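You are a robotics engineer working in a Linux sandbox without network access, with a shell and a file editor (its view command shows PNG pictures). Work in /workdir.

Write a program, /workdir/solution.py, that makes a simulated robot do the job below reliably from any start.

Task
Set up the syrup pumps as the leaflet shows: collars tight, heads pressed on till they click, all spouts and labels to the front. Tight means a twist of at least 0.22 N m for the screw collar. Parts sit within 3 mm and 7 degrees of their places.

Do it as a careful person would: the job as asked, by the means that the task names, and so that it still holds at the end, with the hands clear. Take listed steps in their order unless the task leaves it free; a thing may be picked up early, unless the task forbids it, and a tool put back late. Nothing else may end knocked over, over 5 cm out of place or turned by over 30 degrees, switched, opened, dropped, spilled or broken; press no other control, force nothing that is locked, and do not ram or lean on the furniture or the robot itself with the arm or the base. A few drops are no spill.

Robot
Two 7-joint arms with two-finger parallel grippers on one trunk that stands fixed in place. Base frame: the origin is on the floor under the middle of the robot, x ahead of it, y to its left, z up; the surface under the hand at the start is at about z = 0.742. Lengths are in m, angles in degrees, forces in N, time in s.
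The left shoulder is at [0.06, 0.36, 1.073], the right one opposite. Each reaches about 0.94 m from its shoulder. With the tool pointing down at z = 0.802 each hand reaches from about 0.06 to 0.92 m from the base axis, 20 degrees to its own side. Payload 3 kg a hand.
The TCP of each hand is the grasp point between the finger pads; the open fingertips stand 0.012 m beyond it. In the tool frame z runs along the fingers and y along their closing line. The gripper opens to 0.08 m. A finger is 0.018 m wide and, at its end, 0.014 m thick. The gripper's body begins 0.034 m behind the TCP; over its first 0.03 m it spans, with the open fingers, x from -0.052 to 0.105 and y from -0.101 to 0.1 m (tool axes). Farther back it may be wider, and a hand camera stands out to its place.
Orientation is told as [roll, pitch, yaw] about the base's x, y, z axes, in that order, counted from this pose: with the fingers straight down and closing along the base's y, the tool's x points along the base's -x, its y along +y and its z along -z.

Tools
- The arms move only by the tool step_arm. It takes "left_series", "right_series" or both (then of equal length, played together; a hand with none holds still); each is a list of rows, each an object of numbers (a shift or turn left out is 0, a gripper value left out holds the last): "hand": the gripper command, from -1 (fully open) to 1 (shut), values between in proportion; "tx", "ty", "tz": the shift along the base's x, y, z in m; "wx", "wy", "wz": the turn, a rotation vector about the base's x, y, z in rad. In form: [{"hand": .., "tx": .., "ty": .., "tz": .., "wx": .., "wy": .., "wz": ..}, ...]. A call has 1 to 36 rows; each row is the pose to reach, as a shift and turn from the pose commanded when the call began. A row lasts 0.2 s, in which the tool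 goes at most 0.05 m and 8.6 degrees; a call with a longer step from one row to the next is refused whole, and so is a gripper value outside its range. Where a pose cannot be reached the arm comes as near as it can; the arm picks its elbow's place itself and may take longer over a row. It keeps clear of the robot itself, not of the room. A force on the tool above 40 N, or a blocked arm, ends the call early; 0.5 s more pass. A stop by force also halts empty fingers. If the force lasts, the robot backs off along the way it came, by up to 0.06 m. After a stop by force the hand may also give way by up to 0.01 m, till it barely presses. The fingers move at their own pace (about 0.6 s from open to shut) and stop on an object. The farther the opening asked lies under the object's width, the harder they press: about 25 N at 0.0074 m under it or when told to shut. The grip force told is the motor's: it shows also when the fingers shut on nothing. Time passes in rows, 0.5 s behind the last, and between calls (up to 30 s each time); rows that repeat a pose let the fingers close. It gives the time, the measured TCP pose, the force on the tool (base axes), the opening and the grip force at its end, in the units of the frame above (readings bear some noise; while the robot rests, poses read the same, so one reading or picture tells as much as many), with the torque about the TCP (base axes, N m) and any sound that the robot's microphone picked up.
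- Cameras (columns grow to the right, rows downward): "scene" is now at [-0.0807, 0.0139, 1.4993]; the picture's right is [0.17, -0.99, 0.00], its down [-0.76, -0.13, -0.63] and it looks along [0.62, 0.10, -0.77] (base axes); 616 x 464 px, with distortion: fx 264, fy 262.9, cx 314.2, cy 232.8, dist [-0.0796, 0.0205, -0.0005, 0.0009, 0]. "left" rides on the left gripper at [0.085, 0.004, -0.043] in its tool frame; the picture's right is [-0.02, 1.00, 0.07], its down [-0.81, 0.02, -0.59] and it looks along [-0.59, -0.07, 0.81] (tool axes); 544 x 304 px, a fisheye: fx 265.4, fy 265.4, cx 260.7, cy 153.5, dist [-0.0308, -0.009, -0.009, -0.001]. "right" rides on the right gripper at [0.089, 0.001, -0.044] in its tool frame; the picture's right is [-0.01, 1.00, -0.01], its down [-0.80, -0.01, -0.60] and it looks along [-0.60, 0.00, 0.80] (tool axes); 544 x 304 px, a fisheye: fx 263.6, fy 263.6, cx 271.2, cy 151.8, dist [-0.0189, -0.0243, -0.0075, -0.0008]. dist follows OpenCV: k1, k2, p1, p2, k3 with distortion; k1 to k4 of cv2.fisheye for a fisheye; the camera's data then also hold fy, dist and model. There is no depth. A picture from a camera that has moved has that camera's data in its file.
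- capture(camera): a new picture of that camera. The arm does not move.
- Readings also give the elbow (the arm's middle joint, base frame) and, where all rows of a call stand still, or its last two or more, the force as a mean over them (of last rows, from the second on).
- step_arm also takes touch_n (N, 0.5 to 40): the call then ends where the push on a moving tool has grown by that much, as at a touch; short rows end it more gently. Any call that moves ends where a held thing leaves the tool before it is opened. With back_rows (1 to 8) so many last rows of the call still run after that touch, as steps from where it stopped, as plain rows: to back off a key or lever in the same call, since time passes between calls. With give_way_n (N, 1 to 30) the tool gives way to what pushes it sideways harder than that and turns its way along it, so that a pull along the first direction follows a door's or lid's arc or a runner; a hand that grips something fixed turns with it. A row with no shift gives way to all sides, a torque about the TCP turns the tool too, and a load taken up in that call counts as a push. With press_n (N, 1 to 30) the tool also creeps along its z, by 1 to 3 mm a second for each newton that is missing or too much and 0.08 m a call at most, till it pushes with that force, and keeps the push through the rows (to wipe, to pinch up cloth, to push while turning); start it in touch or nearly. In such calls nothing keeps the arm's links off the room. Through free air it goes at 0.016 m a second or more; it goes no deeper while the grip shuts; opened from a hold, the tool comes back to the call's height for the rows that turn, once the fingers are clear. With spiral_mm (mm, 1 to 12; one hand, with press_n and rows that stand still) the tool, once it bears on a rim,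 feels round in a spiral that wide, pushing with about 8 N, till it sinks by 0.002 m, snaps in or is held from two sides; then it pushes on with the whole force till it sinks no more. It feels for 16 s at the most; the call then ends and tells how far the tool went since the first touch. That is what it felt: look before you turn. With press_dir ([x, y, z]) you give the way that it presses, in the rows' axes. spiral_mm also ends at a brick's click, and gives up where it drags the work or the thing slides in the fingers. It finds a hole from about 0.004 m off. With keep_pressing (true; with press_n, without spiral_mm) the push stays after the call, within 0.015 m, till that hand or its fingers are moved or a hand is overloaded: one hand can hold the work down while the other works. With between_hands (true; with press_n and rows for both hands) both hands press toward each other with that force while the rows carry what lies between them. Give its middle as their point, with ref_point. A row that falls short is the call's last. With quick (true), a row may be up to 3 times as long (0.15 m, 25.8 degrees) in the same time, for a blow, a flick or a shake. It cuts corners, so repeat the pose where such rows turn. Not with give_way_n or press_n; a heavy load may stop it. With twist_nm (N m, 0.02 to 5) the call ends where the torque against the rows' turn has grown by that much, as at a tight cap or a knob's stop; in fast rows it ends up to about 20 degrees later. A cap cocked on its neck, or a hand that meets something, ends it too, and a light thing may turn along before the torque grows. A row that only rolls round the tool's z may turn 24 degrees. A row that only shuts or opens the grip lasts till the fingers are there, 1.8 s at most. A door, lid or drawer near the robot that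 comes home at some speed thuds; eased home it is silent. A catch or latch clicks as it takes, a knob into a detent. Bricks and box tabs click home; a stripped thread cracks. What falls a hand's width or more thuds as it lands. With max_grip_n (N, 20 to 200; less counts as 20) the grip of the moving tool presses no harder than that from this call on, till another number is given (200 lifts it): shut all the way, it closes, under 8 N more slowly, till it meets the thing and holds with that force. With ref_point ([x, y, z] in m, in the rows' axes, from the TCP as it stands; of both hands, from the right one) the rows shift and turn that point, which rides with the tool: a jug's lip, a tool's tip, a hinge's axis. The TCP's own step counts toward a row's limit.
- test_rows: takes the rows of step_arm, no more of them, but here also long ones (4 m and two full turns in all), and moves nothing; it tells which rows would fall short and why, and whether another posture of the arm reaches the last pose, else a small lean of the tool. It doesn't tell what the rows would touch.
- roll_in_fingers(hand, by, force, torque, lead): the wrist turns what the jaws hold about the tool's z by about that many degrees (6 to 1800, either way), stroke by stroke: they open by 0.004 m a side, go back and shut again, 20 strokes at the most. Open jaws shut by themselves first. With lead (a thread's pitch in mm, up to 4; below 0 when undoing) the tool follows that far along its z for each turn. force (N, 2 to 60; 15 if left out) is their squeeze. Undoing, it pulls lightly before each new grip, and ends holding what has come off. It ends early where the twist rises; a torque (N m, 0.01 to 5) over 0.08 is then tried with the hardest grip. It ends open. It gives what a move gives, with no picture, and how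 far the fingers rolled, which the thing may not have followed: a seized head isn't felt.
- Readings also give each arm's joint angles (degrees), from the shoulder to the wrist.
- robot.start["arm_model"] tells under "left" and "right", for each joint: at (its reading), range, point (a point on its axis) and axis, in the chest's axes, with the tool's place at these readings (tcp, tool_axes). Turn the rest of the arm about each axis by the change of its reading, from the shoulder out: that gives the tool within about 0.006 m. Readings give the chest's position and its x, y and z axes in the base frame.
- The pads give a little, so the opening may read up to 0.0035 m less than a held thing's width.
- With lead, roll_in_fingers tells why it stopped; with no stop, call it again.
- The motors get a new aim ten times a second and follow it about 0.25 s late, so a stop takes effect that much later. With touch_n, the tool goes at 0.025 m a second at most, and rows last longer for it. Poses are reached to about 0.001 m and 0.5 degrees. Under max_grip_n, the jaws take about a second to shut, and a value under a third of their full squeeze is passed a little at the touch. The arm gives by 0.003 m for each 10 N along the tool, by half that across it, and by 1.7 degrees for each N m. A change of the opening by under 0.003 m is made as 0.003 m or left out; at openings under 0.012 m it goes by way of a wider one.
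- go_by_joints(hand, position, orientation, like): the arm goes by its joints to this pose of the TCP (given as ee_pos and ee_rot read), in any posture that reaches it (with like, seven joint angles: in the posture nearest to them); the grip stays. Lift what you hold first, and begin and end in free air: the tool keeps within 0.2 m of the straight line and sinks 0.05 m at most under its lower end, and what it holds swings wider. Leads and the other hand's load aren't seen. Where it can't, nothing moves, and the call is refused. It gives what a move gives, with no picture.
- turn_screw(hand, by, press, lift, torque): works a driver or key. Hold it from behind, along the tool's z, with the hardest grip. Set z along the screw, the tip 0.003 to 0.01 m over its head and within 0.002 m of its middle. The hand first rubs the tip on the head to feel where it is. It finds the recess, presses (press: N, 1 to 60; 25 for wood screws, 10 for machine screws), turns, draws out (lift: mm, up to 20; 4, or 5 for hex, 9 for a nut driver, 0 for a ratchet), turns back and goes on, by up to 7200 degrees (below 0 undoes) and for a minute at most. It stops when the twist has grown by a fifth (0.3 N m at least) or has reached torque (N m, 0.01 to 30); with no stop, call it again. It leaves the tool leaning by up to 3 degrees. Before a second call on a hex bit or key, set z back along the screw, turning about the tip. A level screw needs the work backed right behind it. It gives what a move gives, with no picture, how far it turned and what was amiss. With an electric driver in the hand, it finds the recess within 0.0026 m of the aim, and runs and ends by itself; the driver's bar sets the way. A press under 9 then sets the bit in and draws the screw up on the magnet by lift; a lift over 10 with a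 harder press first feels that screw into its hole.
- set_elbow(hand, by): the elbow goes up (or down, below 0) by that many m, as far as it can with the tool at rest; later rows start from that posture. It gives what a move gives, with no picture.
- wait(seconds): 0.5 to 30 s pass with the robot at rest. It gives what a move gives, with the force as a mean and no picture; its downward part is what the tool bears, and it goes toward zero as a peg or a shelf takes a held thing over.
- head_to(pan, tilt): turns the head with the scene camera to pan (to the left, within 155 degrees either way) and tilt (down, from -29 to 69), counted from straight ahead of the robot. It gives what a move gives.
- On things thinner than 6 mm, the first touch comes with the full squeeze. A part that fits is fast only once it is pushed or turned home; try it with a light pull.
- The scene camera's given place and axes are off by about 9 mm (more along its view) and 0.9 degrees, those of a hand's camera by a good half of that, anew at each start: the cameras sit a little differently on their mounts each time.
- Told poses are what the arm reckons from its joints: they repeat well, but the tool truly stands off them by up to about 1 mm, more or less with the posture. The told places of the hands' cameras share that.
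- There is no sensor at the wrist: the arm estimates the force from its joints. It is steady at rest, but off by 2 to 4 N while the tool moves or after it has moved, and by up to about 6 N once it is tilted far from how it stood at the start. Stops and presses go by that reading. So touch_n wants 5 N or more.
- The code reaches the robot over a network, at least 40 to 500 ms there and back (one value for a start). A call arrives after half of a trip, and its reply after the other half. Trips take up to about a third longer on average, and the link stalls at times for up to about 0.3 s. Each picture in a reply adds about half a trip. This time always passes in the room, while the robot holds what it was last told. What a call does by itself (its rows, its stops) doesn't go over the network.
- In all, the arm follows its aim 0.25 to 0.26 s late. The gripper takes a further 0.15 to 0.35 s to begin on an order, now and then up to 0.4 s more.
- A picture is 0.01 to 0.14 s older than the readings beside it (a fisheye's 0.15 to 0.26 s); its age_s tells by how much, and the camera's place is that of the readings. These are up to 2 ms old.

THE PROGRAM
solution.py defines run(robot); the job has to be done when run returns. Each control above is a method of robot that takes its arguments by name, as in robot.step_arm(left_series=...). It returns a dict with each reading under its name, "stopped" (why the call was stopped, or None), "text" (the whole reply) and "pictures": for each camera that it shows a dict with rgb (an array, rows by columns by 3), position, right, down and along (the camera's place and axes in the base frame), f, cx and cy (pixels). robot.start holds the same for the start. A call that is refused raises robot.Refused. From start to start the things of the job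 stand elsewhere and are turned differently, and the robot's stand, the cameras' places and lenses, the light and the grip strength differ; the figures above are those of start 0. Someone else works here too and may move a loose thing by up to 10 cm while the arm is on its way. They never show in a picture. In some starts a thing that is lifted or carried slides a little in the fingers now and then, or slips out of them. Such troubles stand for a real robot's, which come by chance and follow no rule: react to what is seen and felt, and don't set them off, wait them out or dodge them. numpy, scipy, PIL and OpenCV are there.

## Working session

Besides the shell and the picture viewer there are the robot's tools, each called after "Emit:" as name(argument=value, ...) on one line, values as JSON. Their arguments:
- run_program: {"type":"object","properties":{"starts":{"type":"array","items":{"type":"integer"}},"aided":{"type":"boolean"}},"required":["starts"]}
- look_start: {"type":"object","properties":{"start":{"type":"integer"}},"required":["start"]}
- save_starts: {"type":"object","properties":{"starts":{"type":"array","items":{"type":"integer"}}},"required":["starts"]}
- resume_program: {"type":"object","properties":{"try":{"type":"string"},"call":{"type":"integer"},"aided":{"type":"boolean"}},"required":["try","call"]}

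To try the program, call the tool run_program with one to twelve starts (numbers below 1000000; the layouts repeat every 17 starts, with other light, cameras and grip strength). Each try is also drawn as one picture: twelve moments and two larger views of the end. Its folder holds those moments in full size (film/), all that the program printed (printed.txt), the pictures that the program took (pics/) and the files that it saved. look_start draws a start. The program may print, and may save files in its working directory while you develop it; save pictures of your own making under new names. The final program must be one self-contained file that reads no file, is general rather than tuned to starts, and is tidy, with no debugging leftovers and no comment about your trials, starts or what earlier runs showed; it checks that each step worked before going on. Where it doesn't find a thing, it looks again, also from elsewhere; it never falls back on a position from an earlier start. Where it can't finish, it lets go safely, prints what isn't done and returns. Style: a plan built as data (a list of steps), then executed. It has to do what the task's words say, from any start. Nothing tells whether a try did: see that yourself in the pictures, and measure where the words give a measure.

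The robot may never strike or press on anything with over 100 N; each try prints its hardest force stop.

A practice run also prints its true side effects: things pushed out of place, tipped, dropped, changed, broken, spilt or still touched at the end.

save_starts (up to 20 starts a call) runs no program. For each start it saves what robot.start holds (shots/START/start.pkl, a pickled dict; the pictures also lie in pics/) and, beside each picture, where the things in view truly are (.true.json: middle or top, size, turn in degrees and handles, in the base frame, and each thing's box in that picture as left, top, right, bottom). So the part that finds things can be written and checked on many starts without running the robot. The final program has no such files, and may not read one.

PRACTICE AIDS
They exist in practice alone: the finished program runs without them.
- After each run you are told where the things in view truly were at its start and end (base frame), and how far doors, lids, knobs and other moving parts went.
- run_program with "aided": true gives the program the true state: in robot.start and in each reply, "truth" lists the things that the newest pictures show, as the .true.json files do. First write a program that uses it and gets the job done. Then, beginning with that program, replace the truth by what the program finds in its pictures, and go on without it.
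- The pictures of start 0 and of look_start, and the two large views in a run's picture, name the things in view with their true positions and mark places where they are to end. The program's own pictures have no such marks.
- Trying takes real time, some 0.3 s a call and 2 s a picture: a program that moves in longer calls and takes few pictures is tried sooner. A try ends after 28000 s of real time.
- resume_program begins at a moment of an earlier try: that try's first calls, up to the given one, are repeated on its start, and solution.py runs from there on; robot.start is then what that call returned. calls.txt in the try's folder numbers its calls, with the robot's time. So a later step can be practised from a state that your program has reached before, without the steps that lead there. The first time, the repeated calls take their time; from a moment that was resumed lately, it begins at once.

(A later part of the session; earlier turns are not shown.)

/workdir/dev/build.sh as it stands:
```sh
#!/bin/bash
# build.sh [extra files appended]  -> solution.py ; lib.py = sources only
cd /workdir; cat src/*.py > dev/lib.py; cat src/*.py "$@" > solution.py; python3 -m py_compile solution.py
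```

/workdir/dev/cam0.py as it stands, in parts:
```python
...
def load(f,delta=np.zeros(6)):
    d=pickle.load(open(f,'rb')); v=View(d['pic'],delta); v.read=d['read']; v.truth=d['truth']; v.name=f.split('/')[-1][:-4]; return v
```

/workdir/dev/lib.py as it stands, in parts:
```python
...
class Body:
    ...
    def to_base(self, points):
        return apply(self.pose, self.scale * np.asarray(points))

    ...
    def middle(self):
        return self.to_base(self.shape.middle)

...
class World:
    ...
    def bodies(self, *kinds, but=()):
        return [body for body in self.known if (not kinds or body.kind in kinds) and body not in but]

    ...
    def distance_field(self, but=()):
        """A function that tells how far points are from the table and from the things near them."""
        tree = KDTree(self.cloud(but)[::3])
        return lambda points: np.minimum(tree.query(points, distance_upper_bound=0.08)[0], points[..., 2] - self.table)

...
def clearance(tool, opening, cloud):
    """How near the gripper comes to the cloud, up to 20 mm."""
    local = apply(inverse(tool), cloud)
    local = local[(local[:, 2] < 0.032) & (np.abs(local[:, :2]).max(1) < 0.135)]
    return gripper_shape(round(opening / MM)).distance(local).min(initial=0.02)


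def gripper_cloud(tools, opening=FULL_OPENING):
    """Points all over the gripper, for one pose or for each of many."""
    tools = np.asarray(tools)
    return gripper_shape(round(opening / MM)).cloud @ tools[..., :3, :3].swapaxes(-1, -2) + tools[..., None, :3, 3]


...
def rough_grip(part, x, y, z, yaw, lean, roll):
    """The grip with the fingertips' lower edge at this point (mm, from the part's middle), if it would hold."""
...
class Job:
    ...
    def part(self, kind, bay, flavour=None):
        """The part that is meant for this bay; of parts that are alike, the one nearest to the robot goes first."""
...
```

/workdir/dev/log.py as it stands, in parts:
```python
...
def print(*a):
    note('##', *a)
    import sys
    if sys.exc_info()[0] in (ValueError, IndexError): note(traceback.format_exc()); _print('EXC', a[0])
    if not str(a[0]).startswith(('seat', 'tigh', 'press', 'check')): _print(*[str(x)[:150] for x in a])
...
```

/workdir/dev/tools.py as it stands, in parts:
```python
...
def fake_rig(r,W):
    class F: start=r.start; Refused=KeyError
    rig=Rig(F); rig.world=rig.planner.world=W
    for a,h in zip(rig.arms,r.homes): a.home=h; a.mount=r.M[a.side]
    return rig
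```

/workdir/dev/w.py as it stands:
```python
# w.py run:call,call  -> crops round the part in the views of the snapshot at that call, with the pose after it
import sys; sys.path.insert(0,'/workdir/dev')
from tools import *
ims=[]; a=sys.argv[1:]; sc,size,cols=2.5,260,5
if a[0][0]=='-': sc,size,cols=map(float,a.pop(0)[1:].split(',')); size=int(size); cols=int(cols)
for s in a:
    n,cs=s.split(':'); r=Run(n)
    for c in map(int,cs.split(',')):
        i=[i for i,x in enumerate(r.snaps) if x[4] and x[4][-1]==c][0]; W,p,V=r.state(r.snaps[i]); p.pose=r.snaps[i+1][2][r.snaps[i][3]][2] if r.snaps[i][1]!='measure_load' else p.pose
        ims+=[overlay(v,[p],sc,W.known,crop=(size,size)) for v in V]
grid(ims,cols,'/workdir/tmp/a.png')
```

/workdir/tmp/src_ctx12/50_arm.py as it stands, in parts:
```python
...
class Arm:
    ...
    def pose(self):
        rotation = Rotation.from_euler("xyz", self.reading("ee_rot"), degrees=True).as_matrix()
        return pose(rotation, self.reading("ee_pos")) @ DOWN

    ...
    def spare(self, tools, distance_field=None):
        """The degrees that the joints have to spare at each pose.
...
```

```bash
cd /workdir && cat > tmp/hp.py <<'E'
import pickle,sys,re,glob,numpy as np
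rows=[]
for run in sorted(sum([glob.glob(f'runs/{a}*') for a in sys.argv[1:]],[])):
    try: d=pickle.load(open(run+'/log.pkl','rb'))
    except Exception: continue
    L=d['log']; sc=d['world'][1]
    for i,(n,k,r) in enumerate(L):
        if n!='step_arm' or k.get('touch_n')!=5.5 or i+1>=len(L) or 'press_n' not in L[i+1][1]: continue
        s='left' if 'left_series' in k else 'right'
        if not 0.025<r[s+'_width']<0.038: continue
        p=np.array(r[s+'_ee_pos'])
        def T(r): return {t['name'].split()[1]:t for t in sorted(r.get('truth') or [],key=lambda t:-np.linalg.norm(np.array(t['centre'][:2])-p[:2])) if np.linalg.norm(np.array(t['centre'][:2])-p[:2])<0.04}
        a,b=T(L[i-1][2]),T(r)
        if not all(x in a and x in b for x in('head','stem','collar','bottle')): continue
        h=a['head']; y=np.radians(h['yaw']+90); hub=np.array(h['centre'][:2])+0.0317*sc*np.array([np.cos(y),np.sin(y)])
        rows.append((run[5:],i+1,round(sc,2),round(np.linalg.norm(hub-a['stem']['centre'][:2])*1e3,1),h['tilt'],b['head']['tilt'],round(h['yaw']-a['bottle']['yaw']),round((b['collar']['yaw']-a['collar']['yaw']+180)%360-180),round((b['stem']['yaw']-a['stem']['yaw']+180)%360-180),b['bottle']['tilt']))
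print(len(rows),'small',sum(r[2]<=0.92 for r in rows)); A=np.array([r[2:] for r in rows],float); print(np.percentile(np.abs(A),[50,75,90,97,100],axis=0))
for r in rows:
    if r[3]>=1.5 or r[4]>=4 or abs(r[6])>4 or abs(r[7])>1 or abs(r[8])>1: print(*r)
E
python3 tmp/hp.py 031 038 039 041 043
```

```text
188 small 70
[[ 0.95  0.8   1.    1.    1.    1.    1.    0.  ]
 [ 0.98  1.3   1.    1.    2.    1.    1.    0.  ]
 [ 1.01  2.03  2.    2.3   3.    2.    2.    0.  ]
 [ 1.03  3.    4.39  4.    6.    2.    2.    1.  ]
 [ 1.03  6.8  14.   13.    8.   52.    5.    4.  ]]
031_start37 842 0.99 0.9 0 1 1 2 2 0
031_start38 1082 1.01 0.2 1 1 2 2 1 0
031_start38 1125 1.01 0.5 0 2 1 2 2 0
031_start40 857 0.92 1.7 0 2 1 1 1 0
031_start43 865 0.96 0.8 1 1 1 1 2 0
031_start47 784 0.9 1.6 1 1 1 1 1 1
031_start48 804 0.95 1.4 1 1 3 2 2 0
031_start48 846 0.95 0.8 1 1 2 1 2 0
031_start48 936 0.95 1.7 3 3 2 2 2 0
031_start49 821 0.9 2.6 1 1 2 1 2 0
031_start51 740 1.0 1.2 0 1 1 1 2 0
031_start51 782 1.0 1.2 1 1 2 2 1 0
038_start68 701 1.0 2.3 0 0 1 0 0 0
038_start70 698 1.03 0.7 1 2 2 2 1 0
038_start70 745 1.03 0.8 0 2 1 2 2 0
038_start72 733 1.02 1.5 0 0 1 0 0 0
038_start73 660 0.92 2.3 0 0 0 0 0 0
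038_start74 754 0.92 2.7 5 7 1 1 1 0
038_start74 786 0.92 3.3 4 4 -1 -1 0 3
038_start74 792 0.92 2.4 4 4 -1 0 0 2
038_start74 798 0.92 1.2 4 4 -1 0 0 0
038_start74 804 0.92 1.1 4 4 -1 0 0 1
038_start74 810 0.92 0.8 4 4 -1 0 0 1
038_start74 816 0.92 0.8 4 4 -1 0 0 1
038_start74 849 0.92 1.0 1 1 -4 1 2 0
038_start75 749 0.91 2.6 1 1 2 2 1 0
038_start76 819 0.94 1.3 1 1 8 2 2 0
038_start77 830 0.97 3.4 12 13 -3 1 1 0
038_start77 966 0.97 3.1 4 3 0 0 0 0
038_start77 972 0.97 0.6 2 2 -6 0 0 0
038_start77 978 0.97 0.6 2 1 -6 0 0 0
038_start77 984 0.97 0.6 1 1 -6 0 0 0
038_start77 990 0.97 0.6 1 1 -6 0 0 0
038_start77 996 0.97 0.6 1 1 -6 0 0 0
038_start77 1002 0.97 0.6 1 1 -6 0 0 0
038_start77 1008 0.97 0.6 1 1 -5 0 0 0
038_start77 1193 0.97 2.1 0 0 0 0 0 1
038_start77 1199 0.97 3.0 1 1 0 0 0 0
038_start77 1205 0.97 6.8 1 1 0 0 0 0
038_start77 1211 0.97 4.3 1 1 0 0 0 0
038_start77 1217 0.97 3.0 1 1 0 0 0 4
038_start77 1223 0.97 2.4 1 1 0 -1 -1 1
039_start79 1074 0.98 1.1 1 2 1 1 2 0
039_start79 1098 0.98 0.5 0 1 2 2 2 0
039_start81 793 0.9 0.6 0 0 2 1 2 0
039_start81 864 0.9 1.4 1 2 2 1 2 0
039_start84 1256 0.9 0.7 0 0 1 2 2 0
039_start84 1315 0.9 0.5 1 1 0 2 2 0
039_start85 666 1.0 1.3 0 0 1 2 1 0
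039_start86 707 0.97 0.7 0 2 2 2 2 0
039_start86 731 0.97 1.6 0 2 1 2 2 0
039_start87 877 1.03 1.7 1 0 2 1 1 0
039_start88 858 0.99 0.6 3 3 1 2 2 0
039_start88 905 0.99 2.3 14 13 -3 0 0 0
039_start88 912 0.99 0.8 8 8 -4 0 0 0
039_start89 887 1.02 0.1 2 2 -5 0 1 0
041_start100 860 0.9 2.2 1 1 0 -1 0 0
041_start100 893 0.9 0.7 5 4 0 1 1 0
041_start100 917 0.9 1.1 1 1 8 0 0 0
041_start101 877 0.9 1.6 0 0 1 0 0 0
041_start90 747 0.92 1.0 1 2 2 2 2 0
041_start90 795 0.92 2.1 1 3 0 2 2 0
041_start91 798 0.92 1.6 1 1 1 1 1 0
041_start92 783 0.91 2.0 1 1 2 1 1 0
041_start92 807 0.91 0.9 0 0 1 2 2 0
041_start92 939 0.91 1.7 2 2 2 1 1 0
041_start93 695 0.94 0.8 0 1 1 2 1 0
041_start94 676 0.97 0.9 1 1 1 2 2 0
041_start94 701 0.97 1.1 1 1 1 2 1 0
041_start95 875 0.93 0.9 0 2 2 2 1 0
041_start96 1284 0.98 1.1 0 2 2 2 2 0
041_start98 1093 0.9 0.8 1 1 1 2 2 0
041_start99 674 0.95 1.5 0 1 1 2 2 0
041_start99 764 0.95 1.7 3 3 1 1 1 0
043_start102 753 1.0 1.2 1 1 2 1 2 0
043_start102 777 1.0 0.5 1 1 1 1 2 0
043_start102 801 1.0 0.8 1 1 2 1 2 0
043_start104 1014 1.03 0.6 1 1 2 1 2 0
043_start105 770 0.99 0.6 0 2 1 2 2 0
043_start105 798 0.99 2.0 0 0 0 1 1 0
043_start106 804 1.01 1.8 0 0 1 1 2 0
043_start107 841 0.92 1.9 1 1 2 2 2 0
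043_start107 866 0.92 2.1 1 2 3 2 2 0
043_start108 877 0.92 0.5 3 3 2 2 2 0
043_start108 929 0.92 1.7 1 2 7 52 5 0
043_start109 764 0.91 1.5 5 4 2 11 1 1
043_start109 791 0.91 1.7 2 1 1 1 2 0
043_start110 749 0.94 1.6 0 1 2 2 2 0
043_start111 759 0.97 1.9 0 1 1 1 1 0
043_start111 807 0.97 0.9 1 2 1 2 2 0
043_start112 799 0.93 1.9 0 0 2 0 1 0
043_start113 769 0.98 1.7 1 1 0 0 0 0
```

```bash
cd /workdir; dev/build.sh dev/log.py; grep wind_up runs/043_start108/log.txt | cut -c1-150; dev/L 043_start103 300 376 150; python3 dev/w.py 043_start103:374
```

```text
[471]    wind_up 0.32: -0.12 0.18 0.18 0.17 0.21 0.27 0.17 0.04 0.28 -0.08
[653]    wind_up 0.34: 0.01 0.16 0.36 0.31 0.22 0.27 0.20 0.26 0.28 -0.09
[785]    wind_up 0.43: 0.03 0.36 0.54 0.48 0.34 0.19 0.32 0.54 0.51 0.05
[300] confirm True 0.4 0.4 0.42 moved 0.4 0.0 err -0.1 0.4 -0.0 yaw 0 tilt 0/0
[300] STEP seat stem (bay 3) t 704 cpu 122
[304] confirm True 0.46 0.46 0.44 moved 0.3 0.0 err 0.4 0.4 -0.1 yaw -0 tilt 0/0
[304] legs [('right', 14, 0, 'lean', 30, [0.741, 0.104, 0.761])] True from [ 0.89 -0.058 0.826]
[308] confirm True 0.56 0.59 0.62 moved 0.5 0.0 err -0.1 0.3 -0.1 yaw -0 tilt 0/0
[312] go_by_joints right [0.7597 0.089 1.0204] F [-2.4, -0.8, 0.8] heard: thud | stopped (right hand): held thing left tool; commanded pose is now mea
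[312] ## seat stem (bay 3): stem has slipped out of fingers
[313] step_arm left [0.2411 0.5603 1.1432] F [-1.2, 1.4, -1.4] heard: thud
[314] recovered
[334] remeasure True 0.51 0.54 moved 0.2 0.8 err -0.0 -0.5 -0.2 yaw 1 tilt 0/0
[365] search_for moved 164.1 85.3 err 0.1 0.1 0.4 yaw -0 tilt 83/83
[365] -> [0.886 0.024 0.756]
[374] remeasure True 0.56 0.54 moved 0.5 0.1 err 0.2 -0.2 0.4 yaw 0 tilt 83/83
[374] ## seat stem (bay 3): fingers can't get at stem
[376] recovered
```

View /workdir/runs/043_start103/film.png

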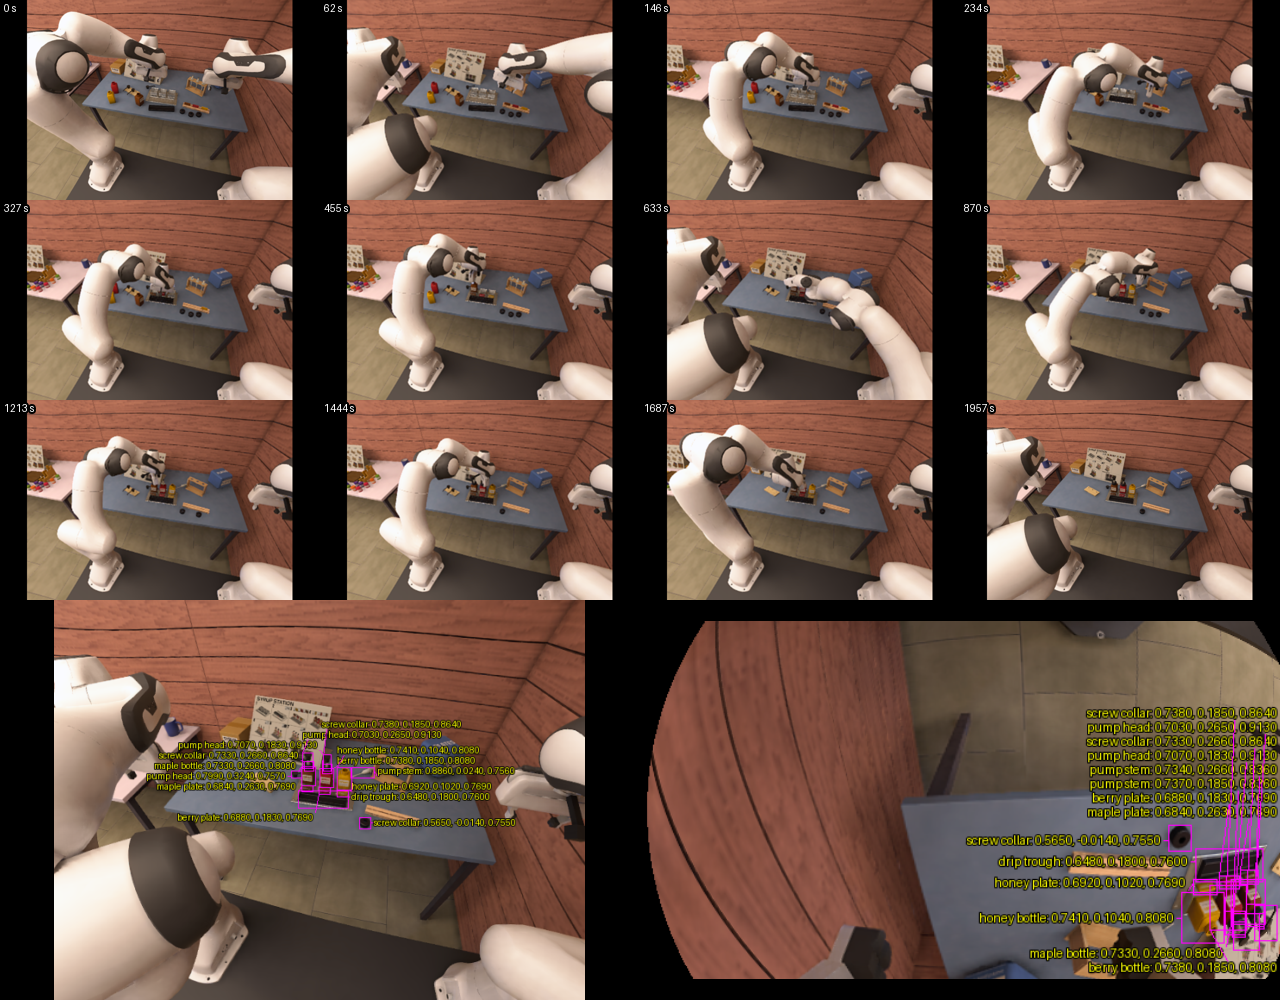

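View /workdir/tmp/a.png

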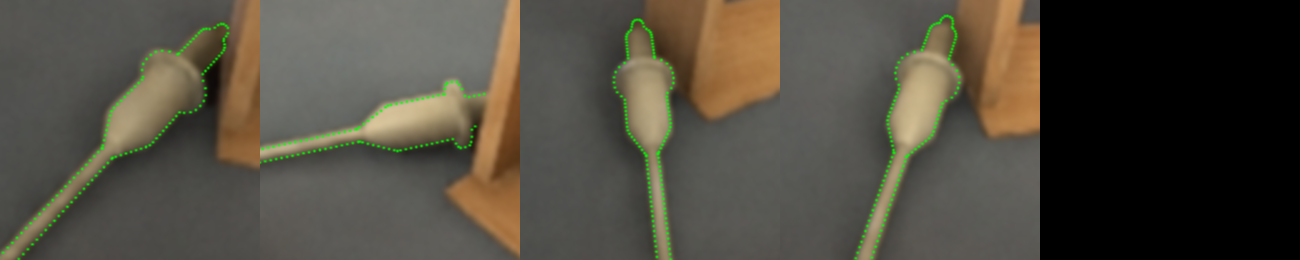

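```bash
cd /workdir && cat src/55_planning.py
```

```text
# ---------------------------------------------------------------------------------------------- grasp planning

def directions(axis, first, angles):
    return [apply(turn(axis, angle), first) for angle in angles]


# Where each kind can be held: the point between the pads (mm), the closing directions, the width (mm), how far
# the point lies beyond the TCP (mm), a cost, and how far above its seat the part is let go in this grip (mm;
# inf: the grip is no good for seating it).
GRIPS = {
    "trough": [((x, 0, 14), [X], 3, 6.5, 2, 0) for x in (-24.4, 24.4)]
    + [((0, y, 13), [X], 51.8, 7.5, 0, 0) for y in (-BAY_PITCH / 2, BAY_PITCH / 2)]
    + [((x, 0, 9.5), [Z], 19, 3, 2, np.inf) for x in (-24.4, 24.4)],
    "plate": [((0, 0, 24), [Y], 51.6, 5, 0, 0), ((0, 0, 33), [X], 5.2, 7.5, 2, 6.5)]
    + [((0, 0, z), [Y], 51.6, depth, 1, 0) for z in (10, 18.6) for depth in (10.7, 13)]
    + [((0, y, 8), [X], 5.2, 5, 2, np.inf) for y in (-19, 19)],
    "bottle": [((0, 0, 119.5), [X, Y], 56, -30, 0, 0), ((0, 0, 112), directions(Z, Y, (0, 45, 90, 135)), 32.2, 5, 2, 0)]
    + [((s * 16 * axis[1], s * 16 * axis[0], 82), [axis], 56, 4, 1, 0) for axis in (X, Y) for s in (-1, 1)],
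    "stem": [((0, 0, 132), directions(Z, Y, range(0, 180, 30)), 14.6, 2, 0, 0)],
    "collar": [((0, 0, z), directions(Z, Y, range(0, 180, 30)), 43.6, 7, 0, 0) for z in (16, 4.6)],
    "head": [((0, 0, 23.3), [Y], 33, 2, 0, 0), ((0, 0, 23.3), directions(Z, Y, (-35, 35)), 33, 2, 1, 0)]
    + [((0, 0, 13.3), [Z], 26.7, depth, 1, np.inf) for depth in (9, 12)]
    + [((0, 0, 4), directions(Z, Y, (0, 60, 90, 120)), 22.8, 6, 2, np.inf)]
    + [((x, 0, 20.2 + x / 22), [Y], 7.4, 4, 2, np.inf) for x in (-40, -55)],
}
LEAST_GAP, LEAST_ROOM, AWKWARD = 3.5 * MM, 1.2 * MM, 6.0


@dataclass(eq=False)
class Grip:
    """A way to hold a part. tool is the TCP's pose in the part's frame; in a rough grip the part may turn."""
    tool: np.ndarray
    width: float
    cost: float = 0.0
    drop: float = 0.0
    rough: bool = False


@dataclass
class Leg:
    """One arm takes the part in this grip and brings it to this pose."""
    arm: Arm
    grip: Grip
    place: np.ndarray


def clearance(tool, opening, cloud):
    """How near the gripper comes to the cloud, up to 20 mm."""
    local = apply(inverse(tool), cloud)
    local = local[(local[:, 2] < 0.032) & (np.abs(local[:, :2]).max(1) < 0.135)]
    return gripper_shape(round(opening / MM)).distance(local).min(initial=0.02)


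def gripper_cloud(tools, opening=FULL_OPENING):
    """Points all over the gripper, for one pose or for each of many."""
    tools = np.asarray(tools)
    return gripper_shape(round(opening / MM)).cloud @ tools[..., :3, :3].swapaxes(-1, -2) + tools[..., None, :3, 3]


def room_between(giving, getting):
    """How near two grippers, open or shut, come to each other when they hold the same part in these grips."""
    giver = np.vstack([gripper_cloud(giving.tool, giving.width),
                       gripper_cloud(giving.tool @ shift(-6 * MM * Z), giving.width + 3 * LEAST_GAP)])
    return min(clearance(getting.tool, getting.width + wider, giver) for wider in (0, 4 * LEAST_GAP))


def cheapest(costs, count):
    """The indices of the lowest finite costs."""
    order = np.argsort(costs, axis=None)[:min(count, np.isfinite(costs).sum())]
    return zip(*np.unravel_index(order, costs.shape))


@lru_cache(None)
def grips_of(kind, scale):
    """Each listed way to hold the part, from every direction in which the gripper gets there."""
    cloud, grips = scale * shape_of(kind).cloud, []
    for point, axes, width, depth, cost, drop in GRIPS[kind]:
        for axis, side, tilt in itertools.product(axes, (0, 180), range(0, 360, 15)):
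            tool = (shift(np.array(point) * MM * scale) @ swing(Y, axis) @ turn(Z, side) @ turn(Y, tilt) @ DOWN
                    @ shift(-depth * MM * Z))
            grip = Grip(tool, width * MM * scale, cost, drop * MM)
            if clearance(tool, grip.width + 2 * LEAST_GAP, cloud) > 2 * MM:
                grips.append(grip)
    return grips


def rough_grip(part, x, y, z, yaw, lean, roll):
    """The grip with the fingertips' lower edge at this point (mm, from the part's middle), if it would hold."""
    tool = (shift(part.middle + np.array([x, y, z]) * MM) @ turn(Z, yaw) @ turn(X, roll) @ turn(Y, lean)
            @ shift(np.array([np.clip(-lean, -9, 9), 0, FINGERTIP]) * MM) @ DOWN)
    tool = inverse(part.pose) @ tool
    skin = apply(inverse(tool), part.scale * part.shape.skin)
    between = np.abs(skin - 3 * MM * Z)[:, ::2].max(1) < 9 * MM
    if not between.any():
        return None
    across, facing = skin[between, 1], part.shape.skin_normals[between] @ tool[:3, 1]
    low, high = across.min(), across.max()
    square = min(facing[across > high - 3 * MM].max(), -facing[across < low + 3 * MM].min())
    tool, opening = tool @ shift((low + high) / 2 * Y), high - low + 2 * LEAST_GAP
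    if square < 0.8 or opening > FULL_OPENING or clearance(tool, opening, part.scale * part.shape.cloud) < 1 * MM:
        return None
    bite = FINGERTIP * MM - skin[between, 2].min()
    cost = 15 * (1 - square) + 50 * abs(skin[:, 0].mean()) + 2 * rises(bite, 6 * MM, 2 * MM)
    return Grip(tool, high - low, cost, rough=True)


class Planner:
    """Chooses the arm and the grip for bringing a part somewhere, with a change of grip on the way if need be."""

    def __init__(self, world, arms):
        self.world, self.arms = world, arms
        self.troubled = []

    @contextmanager
    def trying(self, tool):
        """Notes the tool's pose as one to avoid if the work there runs into trouble."""
        self.troubled.append(tool)
        yield
        self.troubled.pop()

    def troubles_at(self, tools, within=0.015):
        """How often the work has run into trouble near each of the poses."""
        offsets = [inverse(tool) @ tools for tool in self.troubled]
        return sum((np.linalg.norm(offset[..., :3, 3], axis=-1) < within) & (offset.trace(0, -2, -1) > 3.85)
                   for offset in offsets)

    def costs(self, part, places, grips, aloft=False):
        """How awkward it is for each arm to hold the part at each place in each grip (inf: impossible)."""
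        table, cloud, distances = self.world.table, self.world.cloud([part]), self.world.distance_field([part])
        tools = (np.array(places)[:, None] @ np.array([grip.tool for grip in grips])).reshape(-1, 4, 4)
        openings = np.tile([grip.width + 2 * LEAST_GAP for grip in grips], len(places))
        lowest = [part.at(place).corners[:, 2].min() for place in places]
        lifts = np.repeat(np.maximum(table + 0.195 - np.array(lowest), 0.02), len(grips))
        _, firsts, copies = np.unique(np.column_stack([tools.reshape(-1, 16), openings]).round(4) + 0.0, axis=0,
                                      return_index=True, return_inverse=True)
        tools, openings, lifts = tools[firsts], openings[firsts], lifts[firsts]
        costs = np.full((len(self.arms), len(tools)), np.inf)
        for cost, arm in zip(costs, self.arms):
            inward = -arm.outward * tools[:, 1, 2]
            tried = np.flatnonzero((tools[:, 2, 2] < 0.1) & (inward > (0.45 if aloft else -0.8)))
            lifted = tools[tried] + lifts[tried, None, None] * (shift(Z) - pose())
            spare = np.min([arm.spare(tools[tried], distances), arm.spare(tools[tried] @ shift(-0.06 * Z)),
                            arm.spare(lifted)], axis=0)
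            cost[tried] = np.where(spare > 4, 1.5 * rises(spare, 30, 4), np.inf)
        for i in np.flatnonzero(np.isfinite(costs).any(0)):
            above_table = gripper_cloud(tools[i], openings[i])[:, 2].min() > table + 0.5 * MM
            room = clearance(tools[i], openings[i], cloud) if above_table else 0.0
            lean = 0.0 if aloft else angle_between(tools[i, :3, 2], -Z)
            costs[:, i] += 2 * rises(room, 10 * MM, 0) ** 2 + lean / 12 if room > LEAST_ROOM else np.inf
        costs += 4 * ~self.world.off_the_walls(tools) + 2 * self.troubles_at(tools)
        return costs[:, copies.ravel()].reshape(len(self.arms), len(places), len(grips))

    def seating_costs(self, part, goals, grips):
        """As costs, for the poses at which the part is let go."""
        costs = np.full((len(self.arms), len(goals), len(grips)), np.inf)
        for drop in {grip.drop for grip in grips} - {np.inf}:
            same = [i for i, grip in enumerate(grips) if grip.drop == drop]
            costs[..., same] = self.costs(part, [shift(drop * Z) @ goal for goal in goals], [grips[i] for i in same])
        return costs

    def direct(self, part, grips, costs, places):
        """The cheapest single leg, if there is one; a long way for the joints adds to the cost."""
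        legs = []
        for arm, place, grip in cheapest(costs, 60):
            leg = Leg(self.arms[arm], grips[grip], places[place])
            first, last = leg.arm.kinematics.solve([part.pose @ leg.grip.tool, leg.place @ leg.grip.tool])[0]
            legs.append((costs[arm, place, grip] + np.abs(last - first).max() / 8, leg))
        return [min(legs, key=lambda entry: entry[0])[1]] if legs else []

    def meeting(self, part, giver, grips):
        """The handiest pose in the air for passing the part from the one grip to the other, with its cost."""
        facing = swing(grips[1].tool[:3, 2] - grips[0].tool[:3, 2], self.arms[giver].outward * Y)
        stops = [shift((0.5, 0, self.world.table + 0.36)) @ turn(Z, yaw) @ turn(Y, roll) @ facing
                 @ shift(-part.scale * part.shape.middle) for yaw in (-15, 0, 15) for roll in range(0, 360, 15)]
        costs = self.costs(part, stops, grips, aloft=True)
        totals = costs[giver, :, 0] + costs[1 - giver, :, 1]
        return stops[totals.argmin()], totals.min()

    def handed_over(self, part, grips, taking, leaving, places):
        """The cheapest two legs with a handover in the air between them, if there are any."""
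        costs, options = taking[:, 0, :, None] + leaving.min(1)[::-1, None], []
        for pair in np.argwhere(np.isfinite(costs).any(0)):
            room = room_between(*(grips[i] for i in pair))
            costs[:, pair[0], pair[1]] += -300 * room if room > 4 * MM else np.inf
        for giver, first, second in cheapest(costs, 40):
            stop, cost = self.meeting(part, giver, [grips[first], grips[second]])
            options.append((costs[giver, first, second] + cost, Leg(self.arms[giver], grips[first], stop),
                            Leg(self.arms[1 - giver], grips[second], places[leaving[1 - giver, :, second].argmin()])))
        cost, *legs = min(options, key=lambda option: option[0], default=[np.inf])
        return legs if cost < np.inf else []

    def pulled_clear(self, part, rests):
        """A leg to one of the rests in any grip that gets at the part. Random grips are varied toward more room."""
        cloud, distances = self.world.cloud([part]), self.world.distance_field([part])
        picker = np.random.default_rng(len(self.troubled))
        points = (picker.choice(part.to_base(part.shape.cloud), 3000) - part.middle) / MM
        trials, found = np.hstack([points, picker.uniform(-1, 1, (3000, 3)) * (180, 50, 15)]), []
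        for _ in range(7):
            fresh = [(trial, grip) for trial in trials for grip in [rough_grip(part, *trial)] if grip]
            tools = np.array([part.pose @ grip.tool for _, grip in fresh]).reshape(-1, 4, 4)
            for i in np.flatnonzero(np.max([arm.spare(tools, distances) for arm in self.arms], 0) > 8):
                opening = fresh[i][1].width + 2 * LEAST_GAP
                room = min(clearance(tools[i], opening, cloud), 2.5 * MM,
                           gripper_cloud(tools[i], opening)[:, 2].min() - self.world.table + 1.5 * MM)
                found.append((fresh[i][1].cost - 2 * room / MM, *fresh[i]))
            found.sort(key=lambda entry: entry[0])
            best = list({(entry[1][3] // 30, entry[1][4] // 30): entry for entry in reversed(found)}.values())
            best = sorted(best, key=lambda entry: entry[0])[:12]
            if not best:
                return []
            trials = np.repeat([trial for _, trial, _ in best], 80, axis=0)
            trials += picker.normal(size=trials.shape) * picker.uniform(size=(len(trials), 1)) * (6, 6, 2, 12, 8, 4)
        grips = [grip for _, _, grip in best]
        taking = self.costs(part, [part.pose], grips) + [grip.cost for grip in grips]
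        return self.direct(part, grips, taking + self.costs(part, shift(15 * MM * Z) @ rests, grips), rests)

    def legs(self, part, goals):
        """The legs to one of the goals, or else to a place on the table where the part can be taken anew.

        Also returns whether they end at a goal."""
        grips = grips_of(part.kind, part.scale)
        own = np.array([grip.cost for grip in grips])
        taking = self.costs(part, [part.pose], grips) + own
        seating = self.seating_costs(part, goals, grips)
        if (taking + seating).min() < AWKWARD:
            return self.direct(part, grips, taking + seating, goals), True
        if np.isinf(seating).all():
            raise Impasse(f"the fingers can't get at the {part.kind}'s seat")
        useful = np.flatnonzero(np.isfinite(np.minimum(taking, seating)).any((0, 1)))
        grips, own, taking, seating = [grips[i] for i in useful], own[useful], taking[..., useful], seating[..., useful]
        rests = self.world.free_places(part)
        resting = self.costs(part, rests, grips)
        onward = (2 * (resting + own) + seating.min(1, keepdims=True)).min((0, 2), keepdims=True)
        if (taking + resting + onward).min() < (2 * taking + seating).min() - 2:
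            return self.direct(part, grips, taking + resting + onward, rests), False
        legs = (self.direct(part, grips, taking + seating, goals)
                or self.handed_over(part, grips, taking, seating + own, goals))
        if legs:
            return legs, True
        legs = (self.handed_over(part, grips, taking, resting + own + onward, rests)
                or self.direct(part, grips, taking + resting, rests) or self.pulled_clear(part, rests))
        if not legs:
            raise Impasse(f"the fingers can't get at the {part.kind}")
        return legs, False

    def opening_for(self, part, tool, width):
        """The opening that leaves the fingers most room, both toward the part and toward other things."""
        cloud = self.world.cloud(but=[part])
        openings = [min(width + 2 * gap, FULL_OPENING) for gap in (LEAST_GAP, 5 * MM, 7 * MM, 9 * MM)]
        return max(openings, key=lambda opening: min((opening - width) / 2, clearance(tool, opening, cloud)))
```

```bash
cd /workdir && sed -n 1,175p src/50_arm.py | grep -n "def spare" -A32; dev/p <<'E'
r=Run('043_start103'); W,part,views=r.at(374,'remeasure'); rig=fake_rig(r,W); P=rig.planner
print(part.pose[:3,3],part.pose[:3,2],W.table,[(b.kind,b.middle.round(3).tolist()) for b in W.bodies('stand','rack','bottle','leaflet','holder')])
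cloud, distances = W.cloud([part]), W.distance_field([part])
picker = np.random.default_rng(0); N=20000
points = (picker.choice(part.to_base(part.shape.cloud), N) - part.middle) / MM
trials = np.hstack([points, picker.uniform(-1, 1, (N, 3)) * (180, 70, 30)])
fresh = [(t, g) for t in trials for g in [rough_grip(part, *t)] if g]
tools = np.array([part.pose @ g.tool for _, g in fresh])
s0=np.max([a.spare(tools) for a in rig.arms],0); s1=np.max([a.spare(tools,distances) for a in rig.arms],0)
print(len(fresh),(s0>8).sum(),(s1>8).sum(),(s0>0).sum(),(s1>0).sum())
L=[]
for i in np.flatnonzero(s0>0):
    g=fresh[i][1]; o=g.width+2*LEAST_GAP
    L.append((clearance(tools[i],o,cloud)*1e3,(gripper_cloud(tools[i],o)[:,2].min()-W.table)*1e3,s0[i],s1[i],g.cost,g.width*1e3,*fresh[i][0]))
L=np.array(L); print(L[np.argsort(-np.minimum(L[:,0],3*L[:,1]+6))][:14].round(1))
E
```

```text
157:    def spare(self, tools, distance_field=None):
158-        """The degrees that the joints have to spare at each pose.
159-
160-        It is below 0 out of reach, at the parked other arm, and where the wrist or the forearm would meet something."""
161-        postures, spare = self.kinematics.solve(tools)
162-        parked = np.array([self.partner.shoulder[:2], self.partner.home[:2, 3]])
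163-        free = np.linalg.norm(tip_and_wrist(tools)[..., None, :2] - parked, axis=-1).min((0, 2)) > 0.28
164-        if distance_field:
165-            free &= distance_field(self.kinematics.links(postures)).min(1) > LINK_RADIUS
166-        return np.where(free, spare, -99.0)
167-
168-    def viewpoint(self, target, distance, yaw, lean):
169-        """The tool pose that puts the target in the middle of the picture."""
170-        tool = turn(Z, yaw) @ turn(Y, lean) @ DOWN
171-        return shift(target - apply(tool @ self.camera, distance * Z)) @ tool
172-
173-    def picture(self):
174-        reply = self.link.call("capture", camera=self.side)
175-        return View(reply["pictures"][self.side], self.mount, self.pose, self.opening)
[0.84229767 0.08415475 0.7477439 ] [ 0.58606536 -0.80202167  0.11527632] 0.7449804143690362 [('rack', [0.696, 0.184, 0.763]), ('leaflet', [0.981, 0.448, 0.883]), ('bottle', [0.737, 0.186, 0.808]), ('bottle', [0.741, 0.103, 0.808]), ('bottle', [0.733, 0.267, 0.808]), ('stand', [0.865, -0.109, 0.801]), ('holder', [0.629, -0.12, 0.753])]
3639 145 18 180 21
[[-15.8   5.4   6.6 -99.    1.8  19.8   6.2   4.8   6.  144.2  41.5 -20.2]
 [-15.8  -7.1   7.3   7.3   5.7   6.2 -38.   56.8  -7.6 120.   -6.9 -28.4]
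 [-15.9   1.4  24.9 -99.    5.8   5.2 -32.3  48.9  -6.4 -61.5 -20.6  12.8]
 [-15.9  -2.2  23.4 -99.    7.1  10.2 -36.2  45.7  -8.5 147.9  21.2 -19.4]
 [-15.9  -4.1   3.8   3.8   5.3  12.2 -44.8  57.5 -10.2 149.5  10.1 -15.7]
 [-15.9  -6.   10.6  10.6   6.2  14.6 -43.8  60.   -8.6 161.7  16.  -20.8]
 [-15.9   2.1  10.3 -99.    3.7   6.3 -24.7  30.   -6.2 -62.2 -17.1  16.7]
 [-15.9   3.6   1.7 -99.    3.2   8.  -22.9  34.2  -7.  140.9  26.2  -2.6]
 [-16.    6.1   2.6 -99.    4.1   5.2 -16.4  27.2  -3.3 -57.3 -25.4   7. ]
 [-16.   -2.5   0.1 -99.    3.8   8.8 -27.5  33.9  -6.8 154.1  27.3  24.3]
 [-16.7  -4.2   0.6 -99.    4.8   6.5 -45.   58.8 -10.8 121.1  16.8 -22.9]
 [-17.3  -2.2  21.2 -99.    5.7   4.7 -18.   19.9  -3.5 -55.9 -28.7  20. ]
 [-18.1  -7.4  19.5 -99.    1.8   5.8 -14.3  22.4  -5.3 -45.4 -31.1  15.3]
 [-18.2  -3.8  11.8 -99.    4.1  12.1 -20.   30.3  -6.4  92.9  13.7 -27.8]]
```

```bash
cd /workdir; dev/build.sh dev/log.py; du -sh runs; df -h . | tail -1
```

```text
14G	runs
/dev/vda        252G   15G   67G  19% /
```

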